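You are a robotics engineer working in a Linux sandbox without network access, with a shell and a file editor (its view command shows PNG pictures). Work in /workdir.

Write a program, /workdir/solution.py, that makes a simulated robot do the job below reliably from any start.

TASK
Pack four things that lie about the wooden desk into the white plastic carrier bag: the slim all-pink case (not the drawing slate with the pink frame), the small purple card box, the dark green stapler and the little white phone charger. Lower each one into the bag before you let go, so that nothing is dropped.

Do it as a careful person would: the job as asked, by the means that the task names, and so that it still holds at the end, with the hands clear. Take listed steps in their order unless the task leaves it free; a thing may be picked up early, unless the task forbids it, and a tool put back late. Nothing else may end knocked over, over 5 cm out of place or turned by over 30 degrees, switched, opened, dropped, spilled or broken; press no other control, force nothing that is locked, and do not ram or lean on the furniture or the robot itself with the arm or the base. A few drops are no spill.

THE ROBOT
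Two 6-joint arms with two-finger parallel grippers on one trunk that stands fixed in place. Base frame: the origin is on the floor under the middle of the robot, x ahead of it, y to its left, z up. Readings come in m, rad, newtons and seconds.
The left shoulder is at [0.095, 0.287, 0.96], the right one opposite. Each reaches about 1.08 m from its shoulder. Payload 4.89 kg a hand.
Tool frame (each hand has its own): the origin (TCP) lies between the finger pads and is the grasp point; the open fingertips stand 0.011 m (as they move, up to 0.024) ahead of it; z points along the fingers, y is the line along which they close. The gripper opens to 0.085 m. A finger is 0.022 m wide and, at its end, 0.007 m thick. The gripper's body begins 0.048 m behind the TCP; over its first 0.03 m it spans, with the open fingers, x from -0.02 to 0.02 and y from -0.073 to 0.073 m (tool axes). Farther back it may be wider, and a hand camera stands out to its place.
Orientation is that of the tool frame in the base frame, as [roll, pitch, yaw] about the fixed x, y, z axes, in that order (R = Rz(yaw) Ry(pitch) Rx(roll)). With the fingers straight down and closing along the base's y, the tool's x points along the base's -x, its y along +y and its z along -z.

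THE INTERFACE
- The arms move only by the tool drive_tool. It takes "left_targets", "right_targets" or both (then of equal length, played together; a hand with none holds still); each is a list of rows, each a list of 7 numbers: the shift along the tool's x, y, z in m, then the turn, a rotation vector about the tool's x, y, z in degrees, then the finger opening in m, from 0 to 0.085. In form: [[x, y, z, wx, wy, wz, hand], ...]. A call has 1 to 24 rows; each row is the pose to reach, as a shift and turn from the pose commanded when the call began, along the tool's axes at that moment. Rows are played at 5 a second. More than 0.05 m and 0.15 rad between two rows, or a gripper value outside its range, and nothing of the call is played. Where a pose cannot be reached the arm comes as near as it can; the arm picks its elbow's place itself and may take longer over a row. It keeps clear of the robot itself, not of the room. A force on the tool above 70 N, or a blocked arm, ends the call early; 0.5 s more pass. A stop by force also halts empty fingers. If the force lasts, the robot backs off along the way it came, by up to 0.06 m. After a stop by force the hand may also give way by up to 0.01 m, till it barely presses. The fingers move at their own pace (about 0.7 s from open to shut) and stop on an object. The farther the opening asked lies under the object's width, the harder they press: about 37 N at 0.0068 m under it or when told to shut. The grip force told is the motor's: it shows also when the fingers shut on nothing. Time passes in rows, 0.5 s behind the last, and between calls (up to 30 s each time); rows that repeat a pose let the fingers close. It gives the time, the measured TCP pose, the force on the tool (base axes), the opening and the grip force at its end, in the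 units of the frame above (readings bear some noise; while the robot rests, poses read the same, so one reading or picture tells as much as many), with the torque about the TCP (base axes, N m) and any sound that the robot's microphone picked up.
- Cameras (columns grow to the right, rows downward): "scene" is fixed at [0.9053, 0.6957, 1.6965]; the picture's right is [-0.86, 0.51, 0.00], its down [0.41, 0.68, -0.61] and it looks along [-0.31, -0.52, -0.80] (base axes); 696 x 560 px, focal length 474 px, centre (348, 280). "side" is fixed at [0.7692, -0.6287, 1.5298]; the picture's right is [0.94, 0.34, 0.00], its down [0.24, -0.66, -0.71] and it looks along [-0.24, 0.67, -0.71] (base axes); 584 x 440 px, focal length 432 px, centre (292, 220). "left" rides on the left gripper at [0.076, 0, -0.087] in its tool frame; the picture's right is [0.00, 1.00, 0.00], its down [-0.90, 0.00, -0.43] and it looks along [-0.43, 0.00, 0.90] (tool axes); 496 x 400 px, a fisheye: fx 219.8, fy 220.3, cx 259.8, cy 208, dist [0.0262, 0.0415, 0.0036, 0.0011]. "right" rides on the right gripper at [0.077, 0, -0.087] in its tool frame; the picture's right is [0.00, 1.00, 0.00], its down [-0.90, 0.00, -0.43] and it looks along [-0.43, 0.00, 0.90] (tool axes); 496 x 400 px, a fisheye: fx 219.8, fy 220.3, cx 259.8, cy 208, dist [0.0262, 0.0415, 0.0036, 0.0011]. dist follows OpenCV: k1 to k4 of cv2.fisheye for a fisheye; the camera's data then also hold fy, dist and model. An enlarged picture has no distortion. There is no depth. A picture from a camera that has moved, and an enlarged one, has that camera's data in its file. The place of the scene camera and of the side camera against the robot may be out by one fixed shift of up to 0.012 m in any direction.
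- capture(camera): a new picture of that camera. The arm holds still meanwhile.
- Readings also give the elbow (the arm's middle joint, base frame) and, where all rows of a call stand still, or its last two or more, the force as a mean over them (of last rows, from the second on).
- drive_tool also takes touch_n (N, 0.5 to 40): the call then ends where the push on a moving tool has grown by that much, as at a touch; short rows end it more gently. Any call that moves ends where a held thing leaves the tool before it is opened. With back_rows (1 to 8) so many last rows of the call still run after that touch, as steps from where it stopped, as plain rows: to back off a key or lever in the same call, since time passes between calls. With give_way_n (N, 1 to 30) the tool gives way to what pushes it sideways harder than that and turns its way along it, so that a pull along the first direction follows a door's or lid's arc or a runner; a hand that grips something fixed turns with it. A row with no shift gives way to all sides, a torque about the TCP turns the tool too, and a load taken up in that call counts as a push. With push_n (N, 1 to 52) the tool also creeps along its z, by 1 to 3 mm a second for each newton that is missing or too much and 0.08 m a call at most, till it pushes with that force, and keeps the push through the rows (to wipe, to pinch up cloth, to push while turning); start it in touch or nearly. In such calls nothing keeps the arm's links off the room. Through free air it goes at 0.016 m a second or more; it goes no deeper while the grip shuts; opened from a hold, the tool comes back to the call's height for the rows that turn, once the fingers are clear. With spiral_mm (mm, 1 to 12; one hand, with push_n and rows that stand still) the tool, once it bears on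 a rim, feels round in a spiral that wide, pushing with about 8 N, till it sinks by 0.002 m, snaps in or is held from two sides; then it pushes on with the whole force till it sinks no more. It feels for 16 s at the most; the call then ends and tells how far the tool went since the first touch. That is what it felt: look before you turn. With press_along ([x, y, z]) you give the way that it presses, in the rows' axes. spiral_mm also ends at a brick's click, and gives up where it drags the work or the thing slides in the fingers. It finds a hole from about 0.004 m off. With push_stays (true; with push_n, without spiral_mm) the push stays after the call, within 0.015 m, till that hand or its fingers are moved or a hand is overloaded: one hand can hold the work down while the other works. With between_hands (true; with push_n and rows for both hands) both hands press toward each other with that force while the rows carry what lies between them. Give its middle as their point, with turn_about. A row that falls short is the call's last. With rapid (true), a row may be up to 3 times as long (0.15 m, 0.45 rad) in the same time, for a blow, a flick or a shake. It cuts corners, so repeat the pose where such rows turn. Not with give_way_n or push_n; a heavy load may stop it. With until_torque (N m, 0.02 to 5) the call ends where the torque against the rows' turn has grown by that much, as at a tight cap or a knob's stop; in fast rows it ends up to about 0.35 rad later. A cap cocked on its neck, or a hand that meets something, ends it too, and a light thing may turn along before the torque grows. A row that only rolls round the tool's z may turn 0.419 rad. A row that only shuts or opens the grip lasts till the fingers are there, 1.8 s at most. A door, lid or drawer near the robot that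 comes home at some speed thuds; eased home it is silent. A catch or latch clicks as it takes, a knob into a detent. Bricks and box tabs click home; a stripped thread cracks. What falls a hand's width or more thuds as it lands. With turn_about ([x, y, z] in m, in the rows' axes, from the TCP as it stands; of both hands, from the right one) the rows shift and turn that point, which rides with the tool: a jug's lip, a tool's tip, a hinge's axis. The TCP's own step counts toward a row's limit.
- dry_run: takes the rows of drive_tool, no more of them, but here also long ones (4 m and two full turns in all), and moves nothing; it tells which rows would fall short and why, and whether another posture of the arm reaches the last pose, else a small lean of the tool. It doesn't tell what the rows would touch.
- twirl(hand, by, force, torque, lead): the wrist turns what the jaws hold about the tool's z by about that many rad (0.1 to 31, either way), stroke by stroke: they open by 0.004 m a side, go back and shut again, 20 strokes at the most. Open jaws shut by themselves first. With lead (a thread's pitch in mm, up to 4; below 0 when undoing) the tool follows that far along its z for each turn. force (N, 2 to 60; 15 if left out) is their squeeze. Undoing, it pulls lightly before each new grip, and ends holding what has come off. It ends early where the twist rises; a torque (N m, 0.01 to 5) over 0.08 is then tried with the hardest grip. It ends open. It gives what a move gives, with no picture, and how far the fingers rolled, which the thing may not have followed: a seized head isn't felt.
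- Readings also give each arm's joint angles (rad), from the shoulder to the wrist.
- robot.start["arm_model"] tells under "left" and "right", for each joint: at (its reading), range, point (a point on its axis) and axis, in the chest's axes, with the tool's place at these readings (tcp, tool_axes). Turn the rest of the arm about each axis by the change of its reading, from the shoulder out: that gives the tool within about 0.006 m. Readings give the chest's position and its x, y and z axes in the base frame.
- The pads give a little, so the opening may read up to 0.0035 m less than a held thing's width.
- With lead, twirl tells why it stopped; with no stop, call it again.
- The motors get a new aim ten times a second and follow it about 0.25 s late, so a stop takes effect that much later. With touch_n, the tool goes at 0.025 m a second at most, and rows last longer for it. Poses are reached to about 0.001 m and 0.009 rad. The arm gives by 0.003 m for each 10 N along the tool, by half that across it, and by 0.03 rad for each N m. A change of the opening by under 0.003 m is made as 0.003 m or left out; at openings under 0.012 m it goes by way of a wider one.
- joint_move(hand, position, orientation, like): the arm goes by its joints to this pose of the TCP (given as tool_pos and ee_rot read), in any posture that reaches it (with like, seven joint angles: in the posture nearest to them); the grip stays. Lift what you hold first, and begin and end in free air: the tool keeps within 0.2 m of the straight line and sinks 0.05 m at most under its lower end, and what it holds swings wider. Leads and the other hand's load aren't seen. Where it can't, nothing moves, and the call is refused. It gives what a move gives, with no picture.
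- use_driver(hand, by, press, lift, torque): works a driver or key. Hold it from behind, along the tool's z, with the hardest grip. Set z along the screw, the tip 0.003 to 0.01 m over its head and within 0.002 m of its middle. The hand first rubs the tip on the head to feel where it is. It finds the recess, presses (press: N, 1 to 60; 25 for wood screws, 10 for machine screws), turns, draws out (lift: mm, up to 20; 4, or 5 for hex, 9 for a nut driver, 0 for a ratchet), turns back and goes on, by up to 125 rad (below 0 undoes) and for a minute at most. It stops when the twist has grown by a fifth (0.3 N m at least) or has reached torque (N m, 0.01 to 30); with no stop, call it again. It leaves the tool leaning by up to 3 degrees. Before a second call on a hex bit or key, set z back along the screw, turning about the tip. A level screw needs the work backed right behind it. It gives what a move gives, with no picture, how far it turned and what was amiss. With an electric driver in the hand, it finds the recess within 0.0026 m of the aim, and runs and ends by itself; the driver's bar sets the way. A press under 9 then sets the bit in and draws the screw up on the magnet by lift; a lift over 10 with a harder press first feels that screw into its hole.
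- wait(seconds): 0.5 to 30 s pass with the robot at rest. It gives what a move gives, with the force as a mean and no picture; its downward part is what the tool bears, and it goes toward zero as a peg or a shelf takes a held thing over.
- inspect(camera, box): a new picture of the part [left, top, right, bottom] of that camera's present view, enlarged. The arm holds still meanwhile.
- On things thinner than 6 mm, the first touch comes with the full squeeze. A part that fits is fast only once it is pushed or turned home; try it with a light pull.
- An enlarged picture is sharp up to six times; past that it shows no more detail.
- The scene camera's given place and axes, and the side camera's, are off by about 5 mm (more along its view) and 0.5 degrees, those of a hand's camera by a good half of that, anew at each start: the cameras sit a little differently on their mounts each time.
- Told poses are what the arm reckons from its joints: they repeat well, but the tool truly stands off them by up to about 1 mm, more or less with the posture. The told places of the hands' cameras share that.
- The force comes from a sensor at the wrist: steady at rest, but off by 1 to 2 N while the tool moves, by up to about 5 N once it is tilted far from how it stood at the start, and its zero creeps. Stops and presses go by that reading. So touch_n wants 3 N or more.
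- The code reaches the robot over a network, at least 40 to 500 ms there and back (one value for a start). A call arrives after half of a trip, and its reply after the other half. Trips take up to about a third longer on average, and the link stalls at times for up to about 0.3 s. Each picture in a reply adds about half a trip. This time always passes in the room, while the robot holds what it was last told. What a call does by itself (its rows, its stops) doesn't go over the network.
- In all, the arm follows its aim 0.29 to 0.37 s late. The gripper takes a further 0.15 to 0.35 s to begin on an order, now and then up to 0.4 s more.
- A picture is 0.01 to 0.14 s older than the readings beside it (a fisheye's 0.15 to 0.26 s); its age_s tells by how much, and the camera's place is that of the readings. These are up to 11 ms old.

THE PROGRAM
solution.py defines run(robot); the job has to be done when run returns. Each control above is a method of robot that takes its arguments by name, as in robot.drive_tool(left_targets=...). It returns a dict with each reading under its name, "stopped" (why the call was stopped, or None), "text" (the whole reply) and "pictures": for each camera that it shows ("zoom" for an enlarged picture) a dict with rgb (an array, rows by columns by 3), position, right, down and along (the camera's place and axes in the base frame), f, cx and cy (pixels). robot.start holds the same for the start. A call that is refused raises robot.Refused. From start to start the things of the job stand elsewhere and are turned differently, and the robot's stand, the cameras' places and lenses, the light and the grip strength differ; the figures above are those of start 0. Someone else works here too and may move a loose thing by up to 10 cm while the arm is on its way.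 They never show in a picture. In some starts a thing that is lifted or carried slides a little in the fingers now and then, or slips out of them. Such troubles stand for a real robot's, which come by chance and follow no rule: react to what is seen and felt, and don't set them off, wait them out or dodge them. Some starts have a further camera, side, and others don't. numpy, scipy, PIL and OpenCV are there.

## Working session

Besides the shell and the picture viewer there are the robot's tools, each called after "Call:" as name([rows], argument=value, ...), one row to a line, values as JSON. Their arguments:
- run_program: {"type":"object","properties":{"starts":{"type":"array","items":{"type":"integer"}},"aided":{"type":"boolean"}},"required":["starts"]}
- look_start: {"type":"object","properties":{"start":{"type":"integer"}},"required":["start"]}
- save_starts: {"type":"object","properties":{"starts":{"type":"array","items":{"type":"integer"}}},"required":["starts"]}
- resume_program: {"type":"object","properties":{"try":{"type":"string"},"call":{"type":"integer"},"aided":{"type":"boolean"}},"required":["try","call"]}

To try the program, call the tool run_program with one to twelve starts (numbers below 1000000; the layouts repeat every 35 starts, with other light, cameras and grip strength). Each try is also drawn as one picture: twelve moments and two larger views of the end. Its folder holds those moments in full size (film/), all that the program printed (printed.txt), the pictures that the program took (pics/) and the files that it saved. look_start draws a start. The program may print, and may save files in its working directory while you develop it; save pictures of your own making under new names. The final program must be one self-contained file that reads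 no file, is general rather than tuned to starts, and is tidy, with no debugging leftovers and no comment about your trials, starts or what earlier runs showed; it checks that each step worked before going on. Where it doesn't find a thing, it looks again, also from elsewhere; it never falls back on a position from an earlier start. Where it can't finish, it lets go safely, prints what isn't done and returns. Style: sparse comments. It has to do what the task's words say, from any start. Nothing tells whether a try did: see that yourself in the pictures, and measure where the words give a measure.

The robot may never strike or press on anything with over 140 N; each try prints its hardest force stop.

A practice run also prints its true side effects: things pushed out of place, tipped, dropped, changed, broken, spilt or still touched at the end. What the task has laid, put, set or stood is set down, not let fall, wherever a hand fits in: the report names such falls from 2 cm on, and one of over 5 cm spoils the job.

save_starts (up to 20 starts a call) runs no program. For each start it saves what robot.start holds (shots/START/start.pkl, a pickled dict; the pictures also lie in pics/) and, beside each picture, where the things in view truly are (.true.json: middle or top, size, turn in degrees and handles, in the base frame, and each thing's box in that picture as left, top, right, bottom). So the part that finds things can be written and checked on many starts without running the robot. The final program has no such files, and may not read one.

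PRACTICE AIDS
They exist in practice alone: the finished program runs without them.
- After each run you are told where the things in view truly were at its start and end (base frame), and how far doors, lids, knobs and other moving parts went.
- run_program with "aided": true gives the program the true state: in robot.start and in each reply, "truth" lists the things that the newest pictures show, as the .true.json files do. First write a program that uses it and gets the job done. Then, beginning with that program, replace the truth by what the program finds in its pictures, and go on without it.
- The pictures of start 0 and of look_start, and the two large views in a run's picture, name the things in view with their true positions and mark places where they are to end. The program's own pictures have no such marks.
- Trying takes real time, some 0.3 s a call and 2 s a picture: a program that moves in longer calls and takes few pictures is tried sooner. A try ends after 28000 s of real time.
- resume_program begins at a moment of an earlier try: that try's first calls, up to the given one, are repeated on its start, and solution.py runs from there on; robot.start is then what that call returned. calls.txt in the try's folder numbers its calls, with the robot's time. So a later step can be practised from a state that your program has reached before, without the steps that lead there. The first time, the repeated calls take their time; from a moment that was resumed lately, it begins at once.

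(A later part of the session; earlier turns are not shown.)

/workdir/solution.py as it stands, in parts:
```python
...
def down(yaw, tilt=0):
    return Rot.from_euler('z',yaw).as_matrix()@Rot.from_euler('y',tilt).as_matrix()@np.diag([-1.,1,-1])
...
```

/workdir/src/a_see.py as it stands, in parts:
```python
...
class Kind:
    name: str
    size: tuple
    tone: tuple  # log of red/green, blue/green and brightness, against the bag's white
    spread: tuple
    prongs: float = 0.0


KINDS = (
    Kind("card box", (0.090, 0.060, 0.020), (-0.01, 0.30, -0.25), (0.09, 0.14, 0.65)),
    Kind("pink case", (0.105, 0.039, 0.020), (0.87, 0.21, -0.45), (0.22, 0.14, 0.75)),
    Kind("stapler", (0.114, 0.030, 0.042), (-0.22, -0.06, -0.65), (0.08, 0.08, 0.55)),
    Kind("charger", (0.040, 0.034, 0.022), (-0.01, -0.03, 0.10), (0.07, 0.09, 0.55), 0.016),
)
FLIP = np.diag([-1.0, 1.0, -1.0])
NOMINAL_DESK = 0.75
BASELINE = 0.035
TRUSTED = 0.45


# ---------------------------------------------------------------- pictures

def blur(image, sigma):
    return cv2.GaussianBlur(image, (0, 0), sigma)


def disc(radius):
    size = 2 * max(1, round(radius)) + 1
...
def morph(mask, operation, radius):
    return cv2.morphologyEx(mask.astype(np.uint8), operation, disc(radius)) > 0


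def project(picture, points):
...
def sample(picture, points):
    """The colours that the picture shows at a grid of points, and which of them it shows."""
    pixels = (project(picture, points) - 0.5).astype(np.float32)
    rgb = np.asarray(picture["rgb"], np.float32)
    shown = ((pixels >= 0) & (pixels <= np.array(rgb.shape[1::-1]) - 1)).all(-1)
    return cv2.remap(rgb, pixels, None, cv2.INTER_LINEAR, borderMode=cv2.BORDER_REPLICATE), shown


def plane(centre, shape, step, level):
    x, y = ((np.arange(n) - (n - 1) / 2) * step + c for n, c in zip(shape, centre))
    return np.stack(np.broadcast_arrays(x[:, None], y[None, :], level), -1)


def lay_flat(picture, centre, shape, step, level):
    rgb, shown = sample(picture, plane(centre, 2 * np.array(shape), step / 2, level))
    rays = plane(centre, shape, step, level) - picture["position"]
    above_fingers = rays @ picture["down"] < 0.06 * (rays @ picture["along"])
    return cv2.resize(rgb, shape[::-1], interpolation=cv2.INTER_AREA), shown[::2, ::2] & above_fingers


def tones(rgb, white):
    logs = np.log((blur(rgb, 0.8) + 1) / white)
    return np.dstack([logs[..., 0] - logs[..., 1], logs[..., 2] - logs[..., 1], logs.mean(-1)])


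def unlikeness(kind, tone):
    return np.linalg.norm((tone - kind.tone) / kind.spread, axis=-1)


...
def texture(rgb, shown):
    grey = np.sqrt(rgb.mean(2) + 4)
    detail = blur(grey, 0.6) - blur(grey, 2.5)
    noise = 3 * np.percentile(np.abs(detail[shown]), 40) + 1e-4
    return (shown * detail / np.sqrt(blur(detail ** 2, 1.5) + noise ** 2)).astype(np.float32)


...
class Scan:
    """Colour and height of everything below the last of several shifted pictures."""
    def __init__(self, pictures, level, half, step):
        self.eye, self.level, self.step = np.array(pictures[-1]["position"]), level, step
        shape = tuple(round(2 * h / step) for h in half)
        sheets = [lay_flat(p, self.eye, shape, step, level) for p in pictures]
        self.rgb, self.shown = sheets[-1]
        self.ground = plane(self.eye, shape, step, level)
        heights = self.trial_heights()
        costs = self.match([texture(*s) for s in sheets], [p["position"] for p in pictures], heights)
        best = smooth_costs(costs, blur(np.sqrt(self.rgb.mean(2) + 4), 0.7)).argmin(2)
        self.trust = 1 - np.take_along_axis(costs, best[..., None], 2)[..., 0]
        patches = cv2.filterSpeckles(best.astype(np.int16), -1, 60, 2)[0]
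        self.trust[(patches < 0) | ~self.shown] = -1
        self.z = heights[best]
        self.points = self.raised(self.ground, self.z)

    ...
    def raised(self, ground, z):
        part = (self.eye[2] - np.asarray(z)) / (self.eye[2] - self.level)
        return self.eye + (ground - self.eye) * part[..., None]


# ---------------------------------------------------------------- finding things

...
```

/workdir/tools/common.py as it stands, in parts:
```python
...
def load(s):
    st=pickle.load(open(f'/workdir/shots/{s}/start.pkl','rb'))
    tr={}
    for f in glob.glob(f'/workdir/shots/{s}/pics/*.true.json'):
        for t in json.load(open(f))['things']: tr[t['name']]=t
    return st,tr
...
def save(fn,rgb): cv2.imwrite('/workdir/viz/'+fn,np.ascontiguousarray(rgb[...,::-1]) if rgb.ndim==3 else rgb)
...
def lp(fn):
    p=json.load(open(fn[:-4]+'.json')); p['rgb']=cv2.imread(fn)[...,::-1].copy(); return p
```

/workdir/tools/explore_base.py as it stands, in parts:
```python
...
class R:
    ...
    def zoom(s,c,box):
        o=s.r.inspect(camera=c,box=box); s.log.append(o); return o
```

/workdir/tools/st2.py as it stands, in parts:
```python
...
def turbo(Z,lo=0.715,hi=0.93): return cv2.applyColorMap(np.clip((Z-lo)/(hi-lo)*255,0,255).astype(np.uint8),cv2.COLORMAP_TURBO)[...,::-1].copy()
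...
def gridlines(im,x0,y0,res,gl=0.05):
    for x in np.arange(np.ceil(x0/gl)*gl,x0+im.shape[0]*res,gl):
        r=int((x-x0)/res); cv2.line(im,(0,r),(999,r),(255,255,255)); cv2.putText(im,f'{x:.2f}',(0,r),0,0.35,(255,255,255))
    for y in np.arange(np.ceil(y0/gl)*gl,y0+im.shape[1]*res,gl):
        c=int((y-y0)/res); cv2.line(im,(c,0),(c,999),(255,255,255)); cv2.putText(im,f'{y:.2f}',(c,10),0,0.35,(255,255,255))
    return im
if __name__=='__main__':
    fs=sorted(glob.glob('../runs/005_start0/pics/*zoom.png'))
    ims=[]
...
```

View /workdir/viz/a.png

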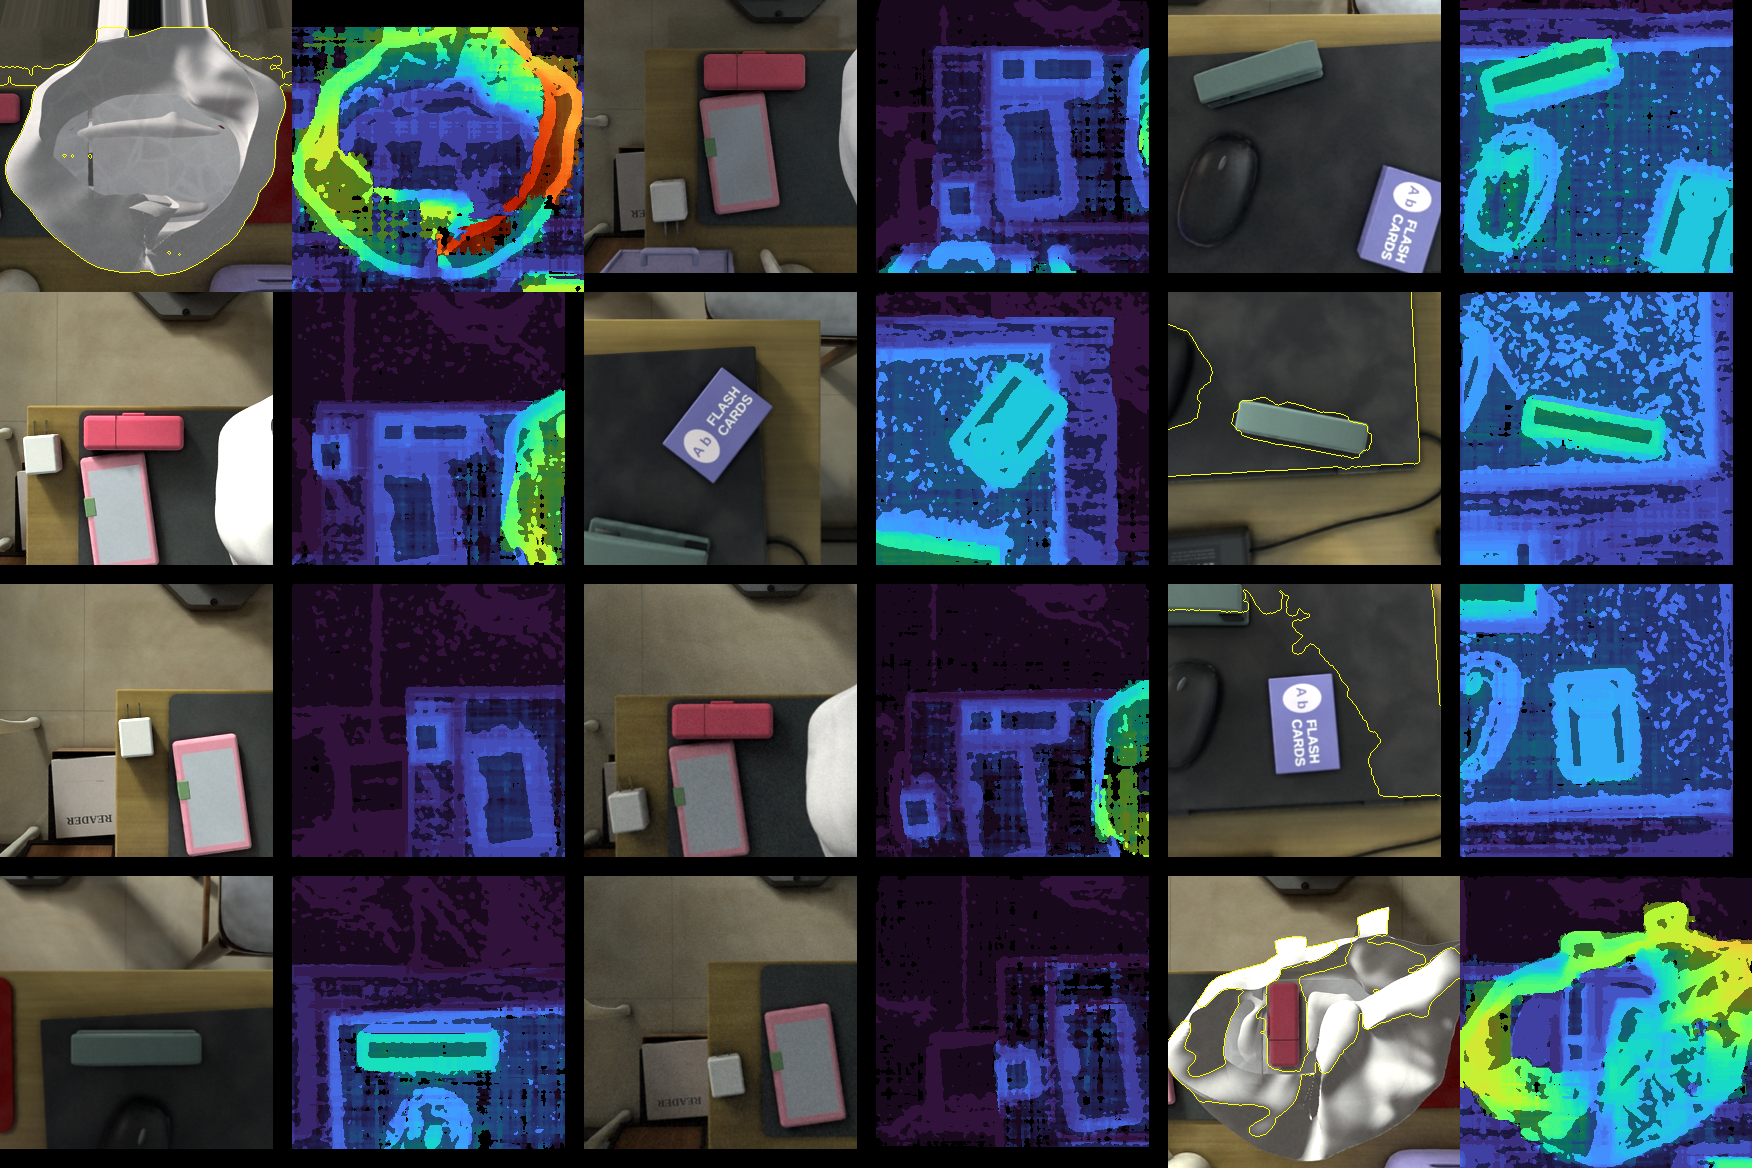

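```bash
cd /workdir/src; python3 - <<'E'
s=open('a_see.py').read()
head=s[:s.index('# ---------------------------------------------------------------- finding things')]
head=head.replace('''    spread: tuple
    prongs: float = 0.0
''','''    spread: tuple
    rounding: float = 0.005  # how far under its top the outline is seen
    prongs: float = 0.0
''').replace('(0.09, 0.14, 0.65)),','(0.09, 0.14, 0.65), rounding=0.0),').replace('(0.07, 0.09, 0.55), 0.016),','(0.07, 0.09, 0.55), prongs=0.016),').replace('(0.114, 0.030, 0.042)','(0.114, 0.030, 0.040)')
head=head.replace('''TRUSTED = 0.45
''','''TRUSTED = 0.45
EYE_HEIGHT = 0.39
OPEN = 0.085
STATIONS = (("right", 0.68, -0.12), ("left", 0.75, 0.42), ("left", 0.66, 0.20),
            ("right", 0.74, -0.30), ("left", 0.70, 0.62))


class Trouble(Exception):
    pass
''')
open('a_see.py','w').write(head)
E
cat > b_find.py <<'E'
def sheet_shift(reference, other, reach=12):
    """By how many pixels the second texture is shifted against the first, or None."""
    scores = cv2.matchTemplate(other, reference[reach:-reach, reach:-reach], cv2.TM_CCORR)
    i, j = np.unravel_index(scores.argmax(), scores.shape)
    if min(i, j) == 0 or max(i, j) == 2 * reach or scores[i, j] < 0.2 * np.sum(reference ** 2):
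        return None
    parts = [(a - c) / (2 * (a - 2 * b + c)) for a, b, c in (scores[i - 1:i + 2, j], scores[i, j - 1:j + 2])]
    return np.array([i, j]) - reach + parts


# ---------------------------------------------------------------- finding things

def rotation(yaw, roll=0.0, tilt=0.0):
    return Rotation.from_euler("ZXY", [yaw, roll, tilt]).as_matrix()


def thinned(points, cell=0.004):
    return points[np.unique(np.floor(points / cell), axis=0, return_index=True)[1]]


@dataclass
class Thing:
    kind: Kind
    foot: np.ndarray  # middle of its underside
    yaw: float
    size: np.ndarray  # as it lies: length, width, height
    misfit: float

    def local(self, points):
        return (points - self.foot) @ rotation(self.yaw)


def blobs(mask, least):
    count, labels, stats, _ = cv2.connectedComponentsWithStats(mask.astype(np.uint8), connectivity=4)
    return [labels == i for i in range(1, count) if stats[i, cv2.CC_STAT_AREA] >= least]


def is_pale(tone, tolerance=0.1):
    return np.hypot(tone[..., 0], tone[..., 1]) < tolerance


def find_desk(scan):
    """The height of the wooden top and its brightness, or None."""
    tone = tones(scan.rgb, 1.0)
    wood = (tone[..., 1] < -0.25) & (scan.trust > TRUSTED) & (np.abs(scan.z - NOMINAL_DESK) < 0.1)
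    return (np.median(scan.z[wood]), np.median(tone[wood, 2])) if wood.sum() > 300 else None


def find_bag(scan, desk, white=None):
    """The pixels and the colour of a large pale shape that rises from the desk, or None."""
    usable = scan.shown & (scan.z > desk - 0.02)
    if white is None:
        wood, tone = find_desk(scan), tones(scan.rgb, np.array([0.97, 1.0, 1.1]))
        usable &= is_pale(tone, 0.2) & (tone[..., 2] > (wood[1] - 0.3 if wood else np.inf))
    else:
        tone = tones(scan.rgb, white)
        usable &= is_pale(tone, 0.12) & (tone[..., 2] > -1.3)
    best, least = None, 0.6
    for blob in blobs(morph(usable, cv2.MORPH_OPEN, 0.004 / scan.step), 0.015 / scan.step ** 2):
        points = scan.points[blob & (scan.trust > TRUSTED)]
        if len(points) > 300:
            low, high = np.percentile(points, [2, 98], axis=0)
            misfit = np.abs(np.log((high - low)[:2] / 0.25)).max() + 5 * abs(low[2] - desk)
            if misfit < least and high[2] > desk + 0.04:
                best, least = blob, misfit
    if best is None:
        return None
    colours = scan.rgb[best]
    return best, np.median(colours[colours.max(1) <= max(245, np.percentile(colours.max(1), 20))], 0)


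def measure(kind, scan, blob, desk):
    """The thing that the blob would be, with how badly its size fits."""
    inner = blob & (scan.trust > 0)
    away = cv2.distanceTransform((~blob).astype(np.uint8), cv2.DIST_L2, 3) * scan.step
    around = (away > 0.008) & (away < 0.025) & scan.shown
    cut_off = (blob & ~ndimage.binary_erosion(scan.shown, iterations=2)).any()
    if cut_off or inner.sum() < 0.3 * blob.sum() or not around.any():
        return None
    edge = np.mean(np.percentile(scan.z[inner], [30, 40, 50, 60, 70]))
    pixel = scan.step * (scan.eye[2] - edge) / (scan.eye[2] - scan.level)
    outline = scan.raised(scan.ground[blob], edge)[:, :2]
    centre, (length, width), degrees = cv2.minAreaRect(outline.astype(np.float32))
    if length < width:
        length, width, degrees = width, length, degrees + 90
    fill = blob.sum() * pixel ** 2 / ((length + pixel) * (width + pixel))
    top = edge + kind.rounding
    stands_out = top - np.percentile(scan.z[around], 35)
    a, b, c = kind.size
    options = []
    for size, odds in (((a, b, c), 0), ((a, c, b), 1.3), ((b, c, a), 2.0)):
        size = np.array([max(size[:2]), min(size[:2]), size[2]])
        errors = [*((length, width) - size[:2]) / (2 * scan.step + 0.05 * size[:2]), odds,
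                  max(0.9 - fill, 0) / 0.08,
                  max(0.8 * size[2] - stands_out, 0) / 0.005,
                  max(desk - (top - size[2]), 0) / 0.008,
                  max(top - size[2] - desk - 0.05, 0) / 0.015]
        foot = np.array([*centre, max(top - size[2], desk - 0.002)])
        options.append(Thing(kind, foot, np.radians(degrees), size, np.linalg.norm(errors)))
    return min(options, key=lambda thing: thing.misfit)


def find(kind, scan, white, desk, worst):
    """The places in the scan where the thing may lie, the likeliest first."""
    unlike = unlikeness(kind, tones(scan.rgb, white))
    smallest = np.prod(sorted(kind.size)[:2]) / scan.step ** 2
    found, distinct = [], []
    for limit in (1.0, 1.4, 1.9):
        mask = ndimage.binary_fill_holes(morph((unlike < limit) & scan.shown, cv2.MORPH_CLOSE, 1))
        for blob in blobs(morph(mask, cv2.MORPH_OPEN, 0.006 / scan.step), 0.6 * smallest):
            thing = measure(kind, scan, blob, desk)
            if thing:
                thing.misfit = np.hypot(thing.misfit, np.percentile(unlike[blob], 35))
                found.append(thing)
    for thing in sorted(found, key=lambda thing: thing.misfit):
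        if thing.misfit < worst and all(np.linalg.norm(thing.foot - t.foot) > 0.03 for t in distinct):
            distinct.append(thing)
    return distinct


def shift_seen(thing, picture, white):
    """How far the thing's top is seen from where it was found, in m."""
    step, (length, width, height) = 0.001, thing.size
    grid = plane((0, 0), (round(length / step) + 60, round(width / step) + 60), step, height - thing.kind.rounding)
    rgb, _ = sample(picture, thing.foot + grid @ rotation(thing.yaw).T)
    mask = ndimage.binary_fill_holes(unlikeness(thing.kind, tones(rgb, white)) < 1.7)
    top = np.ones((round(length / step) - 4, round(width / step) - 4), np.float32)
    cover = cv2.matchTemplate(mask.astype(np.float32), top, cv2.TM_CCORR) / top.size
    if cover.max() < 0.8:
        return np.inf
    places = np.argwhere(cover > cover.max() - 0.02) - (np.array(cover.shape) - 1) / 2
    return step * np.linalg.norm(places, axis=1).min()


# ---------------------------------------------------------------- the bag

class Bag:
    """The bag's walls and contents as points, and a map of the heights to lay things on."""
    CELL, CELLS = 0.004, 100

    def __init__(self, scan, blob, desk):
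        whole = ndimage.binary_fill_holes(morph(blob, cv2.MORPH_CLOSE, 0.004 / scan.step))
        contents = morph(whole & ~blob, cv2.MORPH_OPEN, 0.004 / scan.step)
        sure, wall = scan.trust > TRUSTED, whole & ~contents & (scan.z > desk + 0.018)
        self.desk = desk
        self.walls = thinned(scan.points[wall & sure])
        self.contents = thinned(scan.points[contents & (scan.trust > 0) & (scan.z > desk + 0.01)])
        self.top = np.percentile(self.walls[:, 2], 99.5)
        self.mouth = self.widest_gap(self.walls[self.walls[:, 2] > np.percentile(self.walls[:, 2], 25), :2])
        self.floor = np.full((self.CELLS, self.CELLS), np.inf)
        ground = whole & ~wall & scan.shown
        heights = np.where(contents, np.maximum(scan.z, desk + 0.004), desk + 0.004)
        np.minimum.at(self.floor, self.cells(scan.points[ground]), heights[ground])
        self.floor = ndimage.median_filter(self.floor, 3)
        self.seen = (scan.points[sure][::7], scan.rgb[sure][::7])

    @staticmethod
    def widest_gap(rim):
        places = plane(rim.mean(0), (61, 61), 0.004, 0)[..., :2].reshape(-1, 2)
        sides = ConvexHull(rim).equations
        room = np.minimum(cKDTree(rim).query(places, 4)[0][:, -1], -(places @ sides[:, :2].T + sides[:, 2]).max(1))
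        return places[room.argmax()]

    def cells(self, points):
        index = ((points[..., :2] - self.mouth) / self.CELL + self.CELLS / 2).astype(int)
        return tuple(np.moveaxis(index.clip(0, self.CELLS - 1), -1, 0))

    def resting_places(self, thing, yaw):
        """Where the thing could lie, turned by yaw, and how poorly it would be borne there."""
        length, width = thing.size[:2]
        under = plane((0, 0), (round(length / self.CELL), round(width / self.CELL)), self.CELL, 0).reshape(-1, 3)
        places = plane(self.mouth, (29, 33), 0.005, 0).reshape(-1, 3)
        heights = self.floor[self.cells(places[:, None] + under @ rotation(yaw).T)]
        unknown = np.isinf(heights)
        heights[unknown] = self.desk
        places[:, 2] = np.percentile(heights, 93, axis=1)
        borne = heights > places[:, 2:] - 0.006
        tips = np.zeros(len(places))
        for axis, way in itertools.product((0, 1), (1, -1)):
            side = (way * under[:, axis] > 0.009) & (np.abs(under[:, 1 - axis]) < 0.014)
            if side.any():
                tips = np.maximum(tips, np.clip(1 - 2 * borne[:, side].mean(1), 0, 1))
        faults = 12 * tips + 25 * unknown.mean(1)
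        keep = faults < faults.min() + 10
        return places[keep], faults[keep]


# ---------------------------------------------------------------- planning

def tip_length(opening):
    return 0.011 + 0.94 * (np.sqrt(0.0571 ** 2 - (opening / 2 - 0.005) ** 2) - 0.043)


def hand_boxes(opening, tilt):
    """Boxes round the hand's parts: origin between the fingertips, x ahead, z up."""
    half = opening / 2
    finger = [(0.011, half, half + 0.007, 0, 0.006), (0.011, half, half + 0.014, 0.006, 0.02),
              (0.011, half, half + 0.014, 0.02, 0.04), (0.019, 0, half + 0.032, 0.04, 0.06),
              (0.019, 0, half / 2 + 0.051, 0.06, 0.08), (0.019, 0, max(0.069, half + 0.031), 0.08, 0.115)]
    parts = [((-x, x), (way * y0, way * y1), (z0, z1)) for x, y0, y1, z0, z1 in finger for way in (1, -1)]
    parts += [((-0.038, 0.038), (-0.027, 0.027), (0.122, 0.2)), ((-0.027, 0.027), (-0.038, 0.038), (0.122, 0.2)),
              ((0.03, 0.055), (-0.015, 0.015), (0.105, 0.145)),
              ((-0.07, -0.038), (-0.013, 0.013), (0.105, 0.14)), ((-0.1, -0.07), (-0.013, 0.013), (0.105, 0.14))]
    corners = np.array([list(itertools.product(*part)) for part in parts]) @ rotation(0, 0, tilt).T
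    return list(zip(corners.min(1), corners.max(1)))


class Sweep:
    """The room that some boxes take on their way down along z."""
    LOW, CELL, SHAPE = np.array([-0.16, -0.11, -0.07]), 0.0025, np.array([124, 88, 120])

    def __init__(self, boxes):
        x, y, z = ((low + (np.arange(n) + 0.5) * self.CELL).astype(np.float32) for low, n in zip(self.LOW, self.SHAPE))
        squares = np.ones(self.SHAPE, np.float32)
        for low, high in np.array(boxes, np.float32):
            dx, dy = (np.maximum(np.maximum(low[k] - v, v - high[k]), 0) ** 2 for k, v in enumerate((x, y)))
            np.minimum(squares, (dx[:, None] + dy)[..., None] + np.maximum(low[2] - z, 0) ** 2, out=squares)
        self.gap = np.sqrt(squares).ravel()

    def risk(self, points, origins, axes, above, margin):
        """For each end point of the way, how closely it passes the points that lie higher than `above`."""
        index = 0
        for k in range(3):
            along = ((points @ axes[:, k] - self.LOW[k]) / self.CELL).astype(np.float32)
            along = along - (origins @ axes[:, k] / self.CELL).astype(np.float32)[:, None]
            index = index * int(self.SHAPE[k]) + along.astype(np.int32).clip(0, int(self.SHAPE[k]) - 1)
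        near = np.exp(-self.gap[index] / np.float32(margin))
        return (near * (points[:, 2] > np.reshape(above, (-1, 1)))).sum(1)


@dataclass
class Grasp:
    yaw: float
    tilt: float
    opening: float
    tips: np.ndarray  # the fingertips from the thing's foot, x along the hand's yaw
    cost: float

    def pose(self, foot, yaw, roll, opening):
        angles = np.array([yaw, roll, self.tilt])
        return foot + rotation(yaw, roll) @ self.tips + tip_length(opening) * rotation(*angles)[:, 2], angles


@dataclass
class Spot:
    foot: np.ndarray
    yaw: float
    roll: float
    cost: float


def plan_grasps(hand, thing, scan, bag):
    """Ways to take the thing that keep the hand clear of its neighbours, the best first."""
    length, width, height = thing.size
    points = scan.points[scan.trust > TRUSTED]
    local = thing.local(points)
    own = (np.abs(local[:, :2]) < (length / 2 + 0.007, width / 2 + 0.007)).all(1) & (local[:, 2] < height + 0.02)
    points = thinned(points[~own & (local[:, 2] > 0.006) & (np.hypot(local[:, 0], local[:, 1]) < 0.17)])
    deepest = max(0.003, height - 0.024)
    offsets = [s for s in np.arange(-4, 5) * 0.007 if abs(s) <= max(length / 2 - 0.022, 0)]
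    grasps = []
    for tilt, (play, tight) in itertools.product(np.arange(-3, 4) * 0.1, ((0.016, 0), (0.010, 1))):
        opening = min(width + play, OPEN)
        sweep = Sweep(hand_boxes(opening, tilt))
        sink = 0.011 * abs(np.sin(tilt))
        tips = np.array([(s, 0, deepest + sink + up) for s in offsets for up in (0, 0.004, 0.008)])
        for turn in (0, np.pi):
            yaw = (thing.yaw + turn + np.pi) % (2 * np.pi) - np.pi
            origins = thing.foot + tips @ rotation(yaw).T
            costs = (sweep.risk(points, origins, rotation(yaw), 0, 0.0015)
                     + sweep.risk(bag.walls, origins, rotation(yaw), 0, 0.004)
                     + 50 * np.abs(tips[:, 0]) + 400 * (tips[:, 2] - deepest - sink)
                     + 4 * abs(tilt) + tight + 0.2 * abs(yaw))
            for tip, cost in zip(tips, costs):
                grasp = Grasp(yaw, tilt, opening, tip, cost)
                position, angles = grasp.pose(thing.foot, yaw, 0, opening)
                if hand.reaches(position + (0, 0, 0.09), angles):
                    grasps.append(grasp)
    return sorted(grasps, key=lambda grasp: grasp.cost)


def plan_spot(hand, thing, grasp, bag):
    """The best place in the bag and the slant of the way to it, or None."""
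    length, width, height = thing.size
    ends = np.array([length / 2 + thing.kind.prongs, width / 2, 0])
    sweep = Sweep(hand_boxes(min(width + 0.008, OPEN), grasp.tilt) + [(-ends - grasp.tips, ends - grasp.tips)])
    walls = bag.walls[np.linalg.norm(bag.walls[:, :2] - bag.mouth, axis=1) < 0.15]
    best = None
    for yaw in np.arange(-3, 4) * 0.17:
        places, faults = bag.resting_places(thing, yaw)
        aside = np.abs(places[:, 1] - bag.mouth[1])
        faults = faults + 80 * (places[:, 2] - bag.desk) + abs(yaw)
        if not len(bag.contents):
            faults -= 80 * np.minimum(aside, 0.03)  # the first thing leaves room beside it
        for roll in np.arange(-3, 4) * 0.1:
            axes = rotation(yaw, roll)
            feet = places + (0, 0, abs(np.sin(roll)) * width / 2)
            origins, above = feet + axes @ grasp.tips, places[:, 2] + 0.007
            costs = (faults + 4 * abs(roll) + sweep.risk(walls, origins, axes, above, 0.004)
                     + sweep.risk(bag.contents, origins, axes, above, 0.0015))
            for i in np.argsort(costs)[:20]:
                if best and costs[i] >= best.cost:
                    break
                position, angles = grasp.pose(feet[i], yaw, roll, width)
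                if hand.reaches(position + 0.2 * axes[:, 2], angles):
                    best = Spot(feet[i], yaw, roll, costs[i])
    return best


E
cat > c_act.py <<'E'
# ---------------------------------------------------------------- the hands

class Hand:
    """An arm with its gripper and camera. Attitudes are (yaw, roll, tilt) from straight down."""

    def __init__(self, robot, side):
        self.robot, self.side = robot, side
        self.read(robot.start)
        self.grip, self.white, self.lens_error = OPEN, None, np.zeros(3)
        self.shoulder = np.add(robot.start["chest position"], robot.start["arm_model"][side]["point"][0])
        camera = robot.start["pictures"][side]
        self.mount = (camera["position"] - self.position) @ rotation(*self.angles)
        column, row = project(camera, camera["position"] + self.axes[:, 2])
        top = max(round(row) - 110, 0)
        self.zoom_box = [round(column) - 110, top, round(column) + 110, top + 220]

    def read(self, reply):
        self.position = np.array(reply[f"{self.side}_tool_pos"])
        self.axes = Rotation.from_euler("xyz", reply[f"{self.side}_ee_rot"]).as_matrix()
        self.angles = Rotation.from_matrix(self.axes @ FLIP).as_euler("ZXY")
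        self.width = reply[f"{self.side}_grip_width"]

    def reaches(self, position, angles):
        x, y, z = position + 0.242 * rotation(*angles)[:, 2] - self.shoulder
        return abs(angles[0]) <= 2.3 and np.hypot(np.sqrt(max(x * x + y * y - 0.133 ** 2, 0)) - 0.1, z) < 0.805

    def play(self, rows, **options):
        reply = self.robot.drive_tool(**{f"{self.side}_targets": [[*map(float, r), self.grip] for r in rows]}, **options)
        self.read(reply)
        return reply["stopped"]

    def move(self, position, angles=None, step=0.04, **options):
        """Goes in a straight line; gives the reason if it was stopped."""
        angles = self.angles if angles is None else np.asarray(angles, float)
        for _ in range(12):
            shift, turn = position - self.position, angles - self.angles
            count = int(max(np.linalg.norm(shift) / step, np.abs(turn).sum() / 0.14)) + 1
            rows = []
            for part in np.minimum(np.arange(1, min(count + 1, 24) + 1) / count, 1):
                spin = Rotation.from_matrix(self.axes.T @ rotation(*(self.angles + part * turn)) @ FLIP)
                rows.append([*(part * shift @ self.axes), *spin.as_rotvec(degrees=True)])
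            stopped = self.play(rows, **options)
            if stopped or count < 24:
                return stopped
        return "the pose is out of reach"

    def set_grip(self, opening):
        self.grip = float(min(opening, OPEN))
        self.play([[0] * 6])

    def rise(self, height):
        return self.move(np.array([*self.position[:2], height])) if self.position[2] < height - 0.01 else None

    def picture(self, zoom=False):
        if zoom:
            picture = self.robot.inspect(camera=self.side, box=self.zoom_box)["pictures"]["zoom"]
        else:
            picture = self.robot.capture(camera=self.side)["pictures"][self.side]
        axes = np.array([picture[axis] for axis in ("right", "down", "along")]).T
        return {**picture, "axes": axes, "position": picture["position"] + axes @ self.lens_error}

    def aim(self, eye, angles):
        if self.move(eye - rotation(*angles) @ self.mount, angles):
            raise Trouble(f"the {self.side} arm was stopped on its way to look")

    def scan(self, place, level, wide=False):
        ring = BASELINE * np.array([(-1, 0, 0), (0, 1, 0), (1, 0, 0), (0, -1, 0), (0, 0, 0)])
        eye = np.array([place[0], place[1], level + EYE_HEIGHT])
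        back = np.append((self.shoulder - eye)[:2], 0)
        yaws = (0,) if wide else (0, 0.8, -0.8, 1.57, -1.57, 2.2, -2.2)
        for part, yaw in itertools.product(np.arange(0, 0.6, 0.02), yaws):
            if all(self.reaches(p, (yaw, 0, 0)) for p in eye + part * back + ring - rotation(yaw) @ self.mount):
                break
        pictures = []
        for point in eye + part * back + ring:
            self.aim(point, (yaw, 0, 0))
            pictures.append(self.picture(zoom=not wide))
        return Scan(pictures, level, (0.25, 0.42), 0.002) if wide else Scan(pictures, level, (0.2, 0.2), 0.0013)

    def calibrate(self, scan, desk):
        """Turns the camera about its own place: what the desk then seems to shift is the mount's error."""
        flat = morph(np.abs(scan.z - desk - 0.015) < 0.03, cv2.MORPH_ERODE, 2) & scan.shown
        flat &= np.linalg.norm(scan.ground - scan.eye, axis=-1) < np.hypot(scan.eye[2] - scan.level, 0.19)
        reference = texture(scan.rgb, scan.shown) * flat
        turns, shifts = [], []
        for angles in ((1.3, 0, 0), (0, 0.35, 0), (0, -0.35, 0), (-1.3, 0, 0)):
            self.aim(scan.eye, angles)
            picture = self.picture()
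            shift = sheet_shift(reference, texture(*lay_flat(picture, scan.eye, flat.shape, scan.step, scan.level)))
            if shift is None:
                return
            turns.append((picture["axes"] - scan.axes)[:2])
            shifts.append(-shift * scan.step)
        error = np.linalg.lstsq(np.vstack(turns), np.hstack(shifts), rcond=None)[0]
        if np.linalg.norm(error) < 0.016:
            self.lens_error = error


# ---------------------------------------------------------------- the job

class Job:
    def __init__(self, robot):
        self.hands = {side: Hand(robot, side) for side in ("left", "right")}
        self.desk, self.bag, self.held = None, None, None
        self.surveys, self.last_seen, self.packed = [], {}, set()

    @property
    def travel_height(self):
        return max(self.bag.top + 0.06, self.desk + 0.22) if self.bag else NOMINAL_DESK + 0.28

    def park(self, hand):
        hand.rise(self.travel_height)
        middle = self.bag.mouth[1] if self.bag else 0.0
        place = np.array([0.58, middle + 0.42 * np.sign(hand.shoulder[1]), self.travel_height + 0.06])
        if np.linalg.norm(hand.position - place) > 0.03:
            hand.move(place, (0, 0, 0))

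    def take_turn(self, side):
        """Gets the other hand out of the way and this one up to where it can travel."""
        self.park(self.hands["right" if side == "left" else "left"])
        self.hands[side].rise(self.travel_height)
        return self.hands[side]

    def hand_for(self, place):
        return self.take_turn("left" if place[1] > self.bag.mouth[1] else "right")

    def survey(self, side, x, y):
        hand = self.take_turn(side)
        scan = hand.scan((x, y), NOMINAL_DESK if self.desk is None else self.desk, wide=True)
        self.surveys.append((hand, scan))
        return hand, scan

    def get_bearings(self):
        mouths, levels = [], []
        for number, station in enumerate(STATIONS):
            if number >= 2 and mouths:
                break
            hand, scan = self.survey(*station)
            wood = find_desk(scan)
            if not wood:
                continue
            if not hand.lens_error.any():
                hand.calibrate(scan, wood[0])
            levels.append(wood[0] + (scan.axes @ hand.lens_error)[2] * (number < 2))
            seen = None if mouths else find_bag(scan, wood[0])
            if seen:
                hand.white = seen[1]
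                mouths.append(Bag(scan, seen[0], wood[0]))
        if not mouths:
            raise Trouble("the bag was not found")
        self.desk, self.bag = float(np.mean(levels)), mouths[0]
        for hand in self.hands.values():
            if hand.white is None:
                self.look_into_bag(self.take_turn(hand.side))

    def look_into_bag(self, hand):
        for aside in ((0, 0), (0.03, 0), (-0.03, 0.03), (0, -0.03)):
            scan = hand.scan(self.bag.mouth + aside, self.desk)
            if hand.white is None:
                hand.white = (find_bag(scan, self.desk) or (None, None))[1]
            seen = hand.white is not None and find_bag(scan, self.desk, hand.white)
            if seen:
                self.bag = Bag(scan, seen[0], self.desk)
                if np.linalg.norm(self.bag.mouth - scan.eye[:2]) < 0.05 or any(aside):
                    return scan
        raise Trouble("the bag's opening was not found")

    def sightings(self, kind):
        """Places to look at closely: the last one known, then those of old and of new surveys."""
        if kind in self.last_seen:
            yield self.last_seen.pop(kind)
        known = [t for hand, scan in self.surveys[-2:] for t in find(kind, scan, hand.white, self.desk, 4.5)]
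        for thing in sorted(known, key=lambda thing: thing.misfit)[:2]:
            yield thing.foot
        for station in STATIONS:
            hand, scan = self.survey(*station)
            for thing in find(kind, scan, hand.white, self.desk, 4.5)[:2]:
                yield thing.foot

    def locate(self, kind):
        for place in self.sightings(kind):
            for again in (False, True):
                hand = self.hand_for(place)
                scan = hand.scan(place, self.desk)
                found = find(kind, scan, hand.white, self.desk, 2.8 if again else 4.0)
                if not found:
                    break
                off_centre, place = np.linalg.norm((found[0].foot - place)[:2]), found[0].foot
                if again or (off_centre < 0.03 and found[0].misfit < 2.8):
                    self.last_seen[kind] = place
                    return hand, found[0], scan
        return None

    def choose(self, hand, thing, scan):
        """A grasp together with the spot in the bag that it allows."""
        plans, tried = [], set()
        grasps = plan_grasps(hand, thing, scan, self.bag)
        for grasp in grasps:
            if len(tried) == 5 or (plans and grasp.cost > grasps[0].cost + 2):
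                break
            if (grasp.tips[0], grasp.tilt) not in tried:
                tried.add((grasp.tips[0], grasp.tilt))
                spot = plan_spot(hand, thing, grasp, self.bag)
                if spot:
                    plans.append((grasp, spot))
        return min(plans, key=lambda plan: plan[0].cost + plan[1].cost, default=None)

    def pick(self, hand, thing, grasp):
        target, angles = grasp.pose(thing.foot, grasp.yaw, 0, grasp.opening)
        up = np.array([0, 0, 1.0])
        hand.grip = float(grasp.opening)
        hand.move(np.array([*target[:2], self.travel_height]), angles)
        if hand.move(target + 0.08 * up, angles) or shift_seen(thing, hand.picture(), hand.white) > 0.004:
            return False
        stopped = (hand.move(target + 0.05 * up, angles)
                   or hand.move(target + 0.012 * up, angles, 0.005, touch_n=4)
                   or hand.move(target, angles, 0.0025, touch_n=4))
        if stopped:
            if hand.position[2] > target[2] + 0.006:
                return False
            hand.move(hand.position + 0.003 * up, angles)
        grasp.tips = grasp.tips + max(hand.position[2] - target[2] - 0.003 * bool(stopped), 0) * up
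        hand.set_grip(0)
        if not self.holds(hand, thing):
            hand.set_grip(grasp.opening + 0.004)
            return False
        self.held = hand, thing
        hand.move(hand.position + 0.02 * up, angles, 0.007)
        return True

    @staticmethod
    def holds(hand, thing):
        return -0.007 < hand.width - thing.size[1] < 0.005

    def place(self, hand, thing, grasp, spot):
        target, angles = grasp.pose(spot.foot, spot.yaw, spot.roll, thing.size[1])
        out = rotation(spot.yaw, spot.roll)[:, 2]
        hang = target[2] - spot.foot[2]
        height = max(self.travel_height, self.bag.top + 0.035 + hang)
        entry = target + out * (height - target[2]) / out[2]
        for goal, attitude in ((np.array([*hand.position[:2], height]), None), (entry, angles), (entry, angles)):
            if hand.move(goal, attitude, 0.03) or not self.holds(hand, thing):
                return False
        hand.picture()
        lowest = target - out * (spot.foot[2] - self.desk + 0.015)
        touched = (hand.move((entry + target) / 2, angles, 0.005, touch_n=4)
                   or hand.move(target + 0.015 * out, angles, 0.005, touch_n=4)
                   or hand.move(lowest, angles, 0.002, touch_n=3))
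        hand.picture()
        hand.set_grip(thing.size[1] + 0.008)
        self.held = None
        hand.move(hand.position + 0.04 * out, angles, 0.008)
        hand.move(entry, angles, 0.015)
        return True

    def pack(self, kind):
        for _ in range(5):
            located = self.locate(kind)
            if not located:
                return
            hand, thing, scan = located
            plan = self.choose(hand, thing, scan)
            if not plan:
                return
            if self.pick(hand, thing, plan[0]) and self.place(hand, thing, *plan):
                self.packed.add(kind)
                self.look_into_bag(hand)
                return
            if self.held:
                self.last_seen[kind] = hand.position.copy()
                self.held = None
            hand.move(hand.position + (0, 0, 0.05), step=0.01)

    def work(self):
        self.get_bearings()
        for kind in KINDS:
            self.pack(kind)

    def finish(self):
        for hand in self.hands.values():
            self.park(hand)
        missing = [kind.name for kind in KINDS if kind not in self.packed]
        print("Not packed: " + ", ".join(missing) if missing else "All four things are in the bag.")


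def run(robot):
    job = Job(robot)
    try:
        job.work()
    except (Trouble, robot.Refused) as trouble:
        print("Stopped early:", trouble)
    job.finish()
E
sed -i 's/        self.eye, self.level, self.step = np.array(pictures\[-1\]\["position"\]), level, step/        self.eye, self.axes = pictures[-1]["position"], pictures[-1]["axes"]\n        self.level, self.step = level, step/' a_see.py
cat > dev.py <<'E'


# ================= development logging =================
import pickle as _pk, time as _time, traceback as _tb
_LOG = []; _T = {}; _NOW = [0.0]
_NAMES = {"card box": "card box", "pink case": "toy harmonica case", "stapler": "stapler", "charger": "phone charger"}
def _r(v, n=4): return np.round(np.asarray(v, float), n).tolist()
def _true(name):
    t = _T.get(name)
    return '' if not t else f"TRUE {t['centre']} yaw {t.get('yaw')} tilt {t.get('tilt')} z {t.get('foot_top_z', t.get('top_z'))} {t.get('corners','')}"
class _Spy:
    def __init__(s, robot):
        s._r = robot; s.start = robot.start; s.Refused = robot.Refused; s._note(robot.start)
    def _note(s, o):
        for t in o.get('truth', []) or []: _T[t['name']] = t
        _NOW[0] = o.get('time', _NOW[0])
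    def __getattr__(s, name):
        f = getattr(s._r, name)
        def call(**kw):
            o = f(**kw); s._note(o)
            light = {k: v for k, v in o.items() if k not in ('pictures', 'arm_model')}
            light['pictures'] = {c: {k: v for k, v in p.items() if k != 'rgb'} for c, p in (o.get('pictures') or {}).items()}
            _LOG.append((name, kw, light))
            if o.get('stopped'): print(f'  [{len(_LOG)}] STOP', o['stopped'][:150], {k: o[k] for k in o if k.endswith(('tool_pos', '_force', 'grip_width')) and k.split('_')[0] + '_targets' in kw})
            if 'sound' in o.get('text', ''): print(f'  [{len(_LOG)}] SOUND', [l for l in o['text'].split('\n') if 'sound' in l])
            return o
        return call
def _wrap(owner, name, after):
    f = owner[name] if isinstance(owner, dict) else getattr(owner, name)
    def g(*a, **k):
        t = _time.process_time(); n = len(_LOG); o = f(*a, **k)
        try: print(f'[{n}-{len(_LOG)} t={_NOW[0]:.0f} cpu={_time.process_time() - t:.1f}] {name}', after(o, *a, **k))
        except Exception as e: print('log error', name, repr(e))
        return o
    if isinstance(owner, dict): owner[name] = g
    else: setattr(owner, name, g)
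def _th(t): return f'{t.kind.name} {_r(t.foot)} yaw {np.degrees(t.yaw):.0f} size {_r(t.size, 3)} misfit {t.misfit:.2f}'
_wrap(Hand, 'calibrate', lambda o, h, *a: f'{h.side} {_r(h.lens_error * 1000, 1)}')
_wrap(Hand, 'scan', lambda o, h, *a, **k: f'{h.side} eye {_r(o.eye, 3)} yaw {h.angles[0]:.2f} {k} desk {find_desk(o)}')
_wrap(Job, 'get_bearings', lambda o, j: f'desk {j.desk:.4f} whites {[h.white for h in j.hands.values()]}')
_wrap(Job, 'look_into_bag', lambda o, j, h: f'mouth {_r(j.bag.mouth, 3)} top {j.bag.top:.3f} walls {len(j.bag.walls)} contents {len(j.bag.contents)} ' + _true('white carrier bag'))
_wrap(globals(), 'find', lambda o, k, *a: f'{k.name}: {[_th(t) for t in o]} ' + _true(_NAMES[k.name]))
_wrap(globals(), 'shift_seen', lambda o, t, *a: f'{o:.4f} ' + _true(_NAMES[t.kind.name]))
_wrap(Job, 'choose', lambda o, *a: o and f'grasp yaw {o[0].yaw:.2f} tilt {o[0].tilt:.1f} open {o[0].opening:.3f} tips {_r(o[0].tips)} cost {o[0].cost:.1f} | spot {_r(o[1].foot, 3)} yaw {o[1].yaw:.2f} roll {o[1].roll:.1f} cost {o[1].cost:.1f}')
_wrap(Job, 'pick', lambda o, j, h, t, g: f'{o} width {h.width} at {_r(h.position)} ' + _true(_NAMES[t.kind.name]))
_wrap(Job, 'place', lambda o, j, h, t, g, s: f'{o} expected touch at {_r(g.pose(s.foot, s.yaw, s.roll, t.size[1])[0])} ' + _true(_NAMES[t.kind.name]))
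for _n in globals().get('_EXTRA', []): _wrap(*_n)
_run = run
def run(robot):
    try: _run(_Spy(robot))
    except Exception: print(_tb.format_exc())
    _pk.dump(({k: v for k, v in robot.start.items() if k != 'pictures'}, _LOG), open('log.pkl', 'wb'))
E
cat a_see.py b_find.py c_act.py > main.py; cat main.py dev.py > ../solution.py; cd ..; python3 -c "import solution"; python3 -c "
import pickle; s=pickle.load(open('shots/0/start.pkl','rb')); print([k for k in s]); p=s['pictures']['left']; print({k:type(v) for k,v in p.items()})"
```

```text
['stopped', 'text', 'time', 'left_tool_pos', 'left_ee_rot', 'left_force', 'left_ft_torque', 'left_grip_width', 'left_gripper_force', 'left_joint angles', 'left_elbow', 'right_tool_pos', 'right_ee_rot', 'right_force', 'right_ft_torque', 'right_grip_width', 'right_gripper_force', 'right_joint angles', 'right_elbow', 'chest position', 'chest axes', 'pictures', 'arm_model']
{'position': <class 'numpy.ndarray'>, 'right': <class 'numpy.ndarray'>, 'down': <class 'numpy.ndarray'>, 'along': <class 'numpy.ndarray'>, 'f': <class 'float'>, 'cx': <class 'float'>, 'cy': <class 'float'>, 'fy': <class 'float'>, 'dist': <class 'numpy.ndarray'>, 'model': <class 'str'>, 'age_s': <class 'float'>, 'rgb': <class 'numpy.ndarray'>}
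```

```bash
cd /workdir/tools; cat > t2.py <<'E'
import sys,time,types; sys.path.insert(0,'../src')
from common import *
from st2 import turbo, gridlines
import main as M
def prep(P):
    P=P[1:]+P[:1]
    return [{**p,**{k:np.array(p[k]) for k in('position','right','down','along')},'axes':np.array([p[k] for k in('right','down','along')]).T} for p in P]
fs=sorted(glob.glob('../runs/005_start0/pics/*zoom.png'))
st,tr=load(0); rb=types.SimpleNamespace(start=st); H={s:M.Hand(rb,s) for s in('left','right')}; print(H['left'].mount,H['left'].zoom_box,H['left'].shoulder)
sb=M.Scan(prep([lp(f) for f in fs[:5]]),0.725,(.2,.2),0.0013)
blob,w=M.find_bag(sb,0.725); print(w); blob,w2=M.find_bag(sb,0.725,w); print(w2)
t=time.time(); bag=M.Bag(sb,blob,0.725); print(bag.mouth,bag.top,len(bag.walls),len(bag.contents),time.time()-t)
sr=M.Scan(prep([lp(f) for f in fs[5:10]]),0.725,(.17,.17),0.0011); sl=M.Scan(prep([lp(f) for f in fs[10:15]]),0.725,(.17,.17),0.0012)
for k,sc,h in((M.KINDS[0],sl,'left'),(M.KINDS[1],sr,'right'),(M.KINDS[2],sl,'left'),(M.KINDS[3],sr,'right')):
    f=M.find(k,sc,w,0.725,4); 
    if not f: print(k.name,'none'); continue
    th=f[0]; print(k.name,th.foot,th.misfit)
    t=time.time(); G=M.plan_grasps(H[h],th,sc,bag); print(time.time()-t)
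    for g in G[:4]: print('   ',round(g.yaw,2),round(g.tilt,1),g.opening,g.tips.round(4),round(g.cost,2))
    t=time.time(); s=M.plan_spot(H[h],th,G[0],bag); print('   spot',s,time.time()-t)
fl=turbo(np.where(np.isinf(bag.floor),0,bag.floor)); fl[np.isinf(bag.floor)]=0
wl=np.zeros((100,100)); np.maximum.at(wl,bag.cells(bag.walls),bag.walls[:,2]); w_=turbo(wl); w_[wl==0]=0
ims=[gridlines(cv2.resize(a,(600,600),interpolation=0),bag.mouth[0]-.2,bag.mouth[1]-.2,.4/600) for a in(fl,w_)]
col=turbo(sr.z,0.715,0.76); col[sr.trust<.45]//=2; ims.append(cv2.resize(col,(600,600),interpolation=0))
save('a.png',grid(ims,3))
E
python3 t2.py
```

```text
[-7.63869484e-02  9.32198062e-05  8.69236183e-02] [150, 0, 370, 220] [0.0601 0.4199 0.9599]
[ 96.47949 106.46924 124.34375]
[100.96423  111.413086 130.40442 ]
[0.60182629 0.02325317] 0.9106556282928914 3598 0 0.020870208740234375
card box [0.76328653 0.54300797 0.75339139] 1.2473224003944994
0.2469494342803955
    -0.3 0.0 0.076 [0.    0.    0.003] 18.02
    -0.3 0.0 0.076 [0.    0.    0.007] 19.1
    -0.3 0.0 0.076 [0.007 0.    0.003] 19.38
    -0.3 0.0 0.076 [0.    0.    0.011] 19.67
   spot Spot(foot=array([0.60682629, 0.01825317, 0.729     ]), yaw=np.float64(-0.17), roll=np.float64(0.0), cost=np.float64(2.7460182571411136)) 1.6629126071929932
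pink case [ 0.57478589 -0.18496077  0.7256335 ] 0.28591988858435835
0.2789580821990967
    1.57 0.0 0.055 [0.028 0.    0.011] 8.87
    1.57 -0.2 0.055 [0.028  0.     0.0132] 9.11
    1.57 0.0 0.055 [0.021 0.    0.011] 9.12
    -1.57 0.2 0.055 [-0.028   0.      0.0132] 9.15
   spot Spot(foot=array([0.61182629, 0.04325317, 0.73287405]), yaw=np.float64(-0.51), roll=np.float64(0.2), cost=np.float64(10.112249641418456)) 1.7309825420379639
stapler [0.62782615 0.4096359  0.75211118] 1.2738448419510535
0.2689030170440674
    -1.31 0.0 0.046 [-0.028  0.     0.016] 4.56
    1.83 0.0 0.046 [0.028 0.    0.016] 4.66
    -1.31 -0.1 0.046 [-0.028   0.      0.0171] 4.97
    1.83 0.1 0.046 [0.028  0.     0.0171] 5.08
   spot Spot(foot=array([0.60682629, 0.01325317, 0.7304975 ]), yaw=np.float64(0.51), roll=np.float64(-0.1), cost=np.float64(6.1090556907653815)) 1.727207899093628
charger [ 0.71070403 -0.2741819   0.723     ] 0.7076981736860374
0.20815229415893555
    0.09 0.1 0.044000000000000004 [0.     0.     0.0121] 8.23
    0.09 -0.1 0.044000000000000004 [0.     0.     0.0121] 8.27
    0.09 0.1 0.05 [0.     0.     0.0121] 8.69
    0.09 -0.1 0.05 [0.     0.     0.0121] 8.75
   spot Spot(foot=array([0.61682629, 0.05325317, 0.73402384]), yaw=np.float64(-0.51), roll=np.float64(0.30000000000000004), cost=np.float64(0.3838048624992376)) 1.8151216506958008
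```

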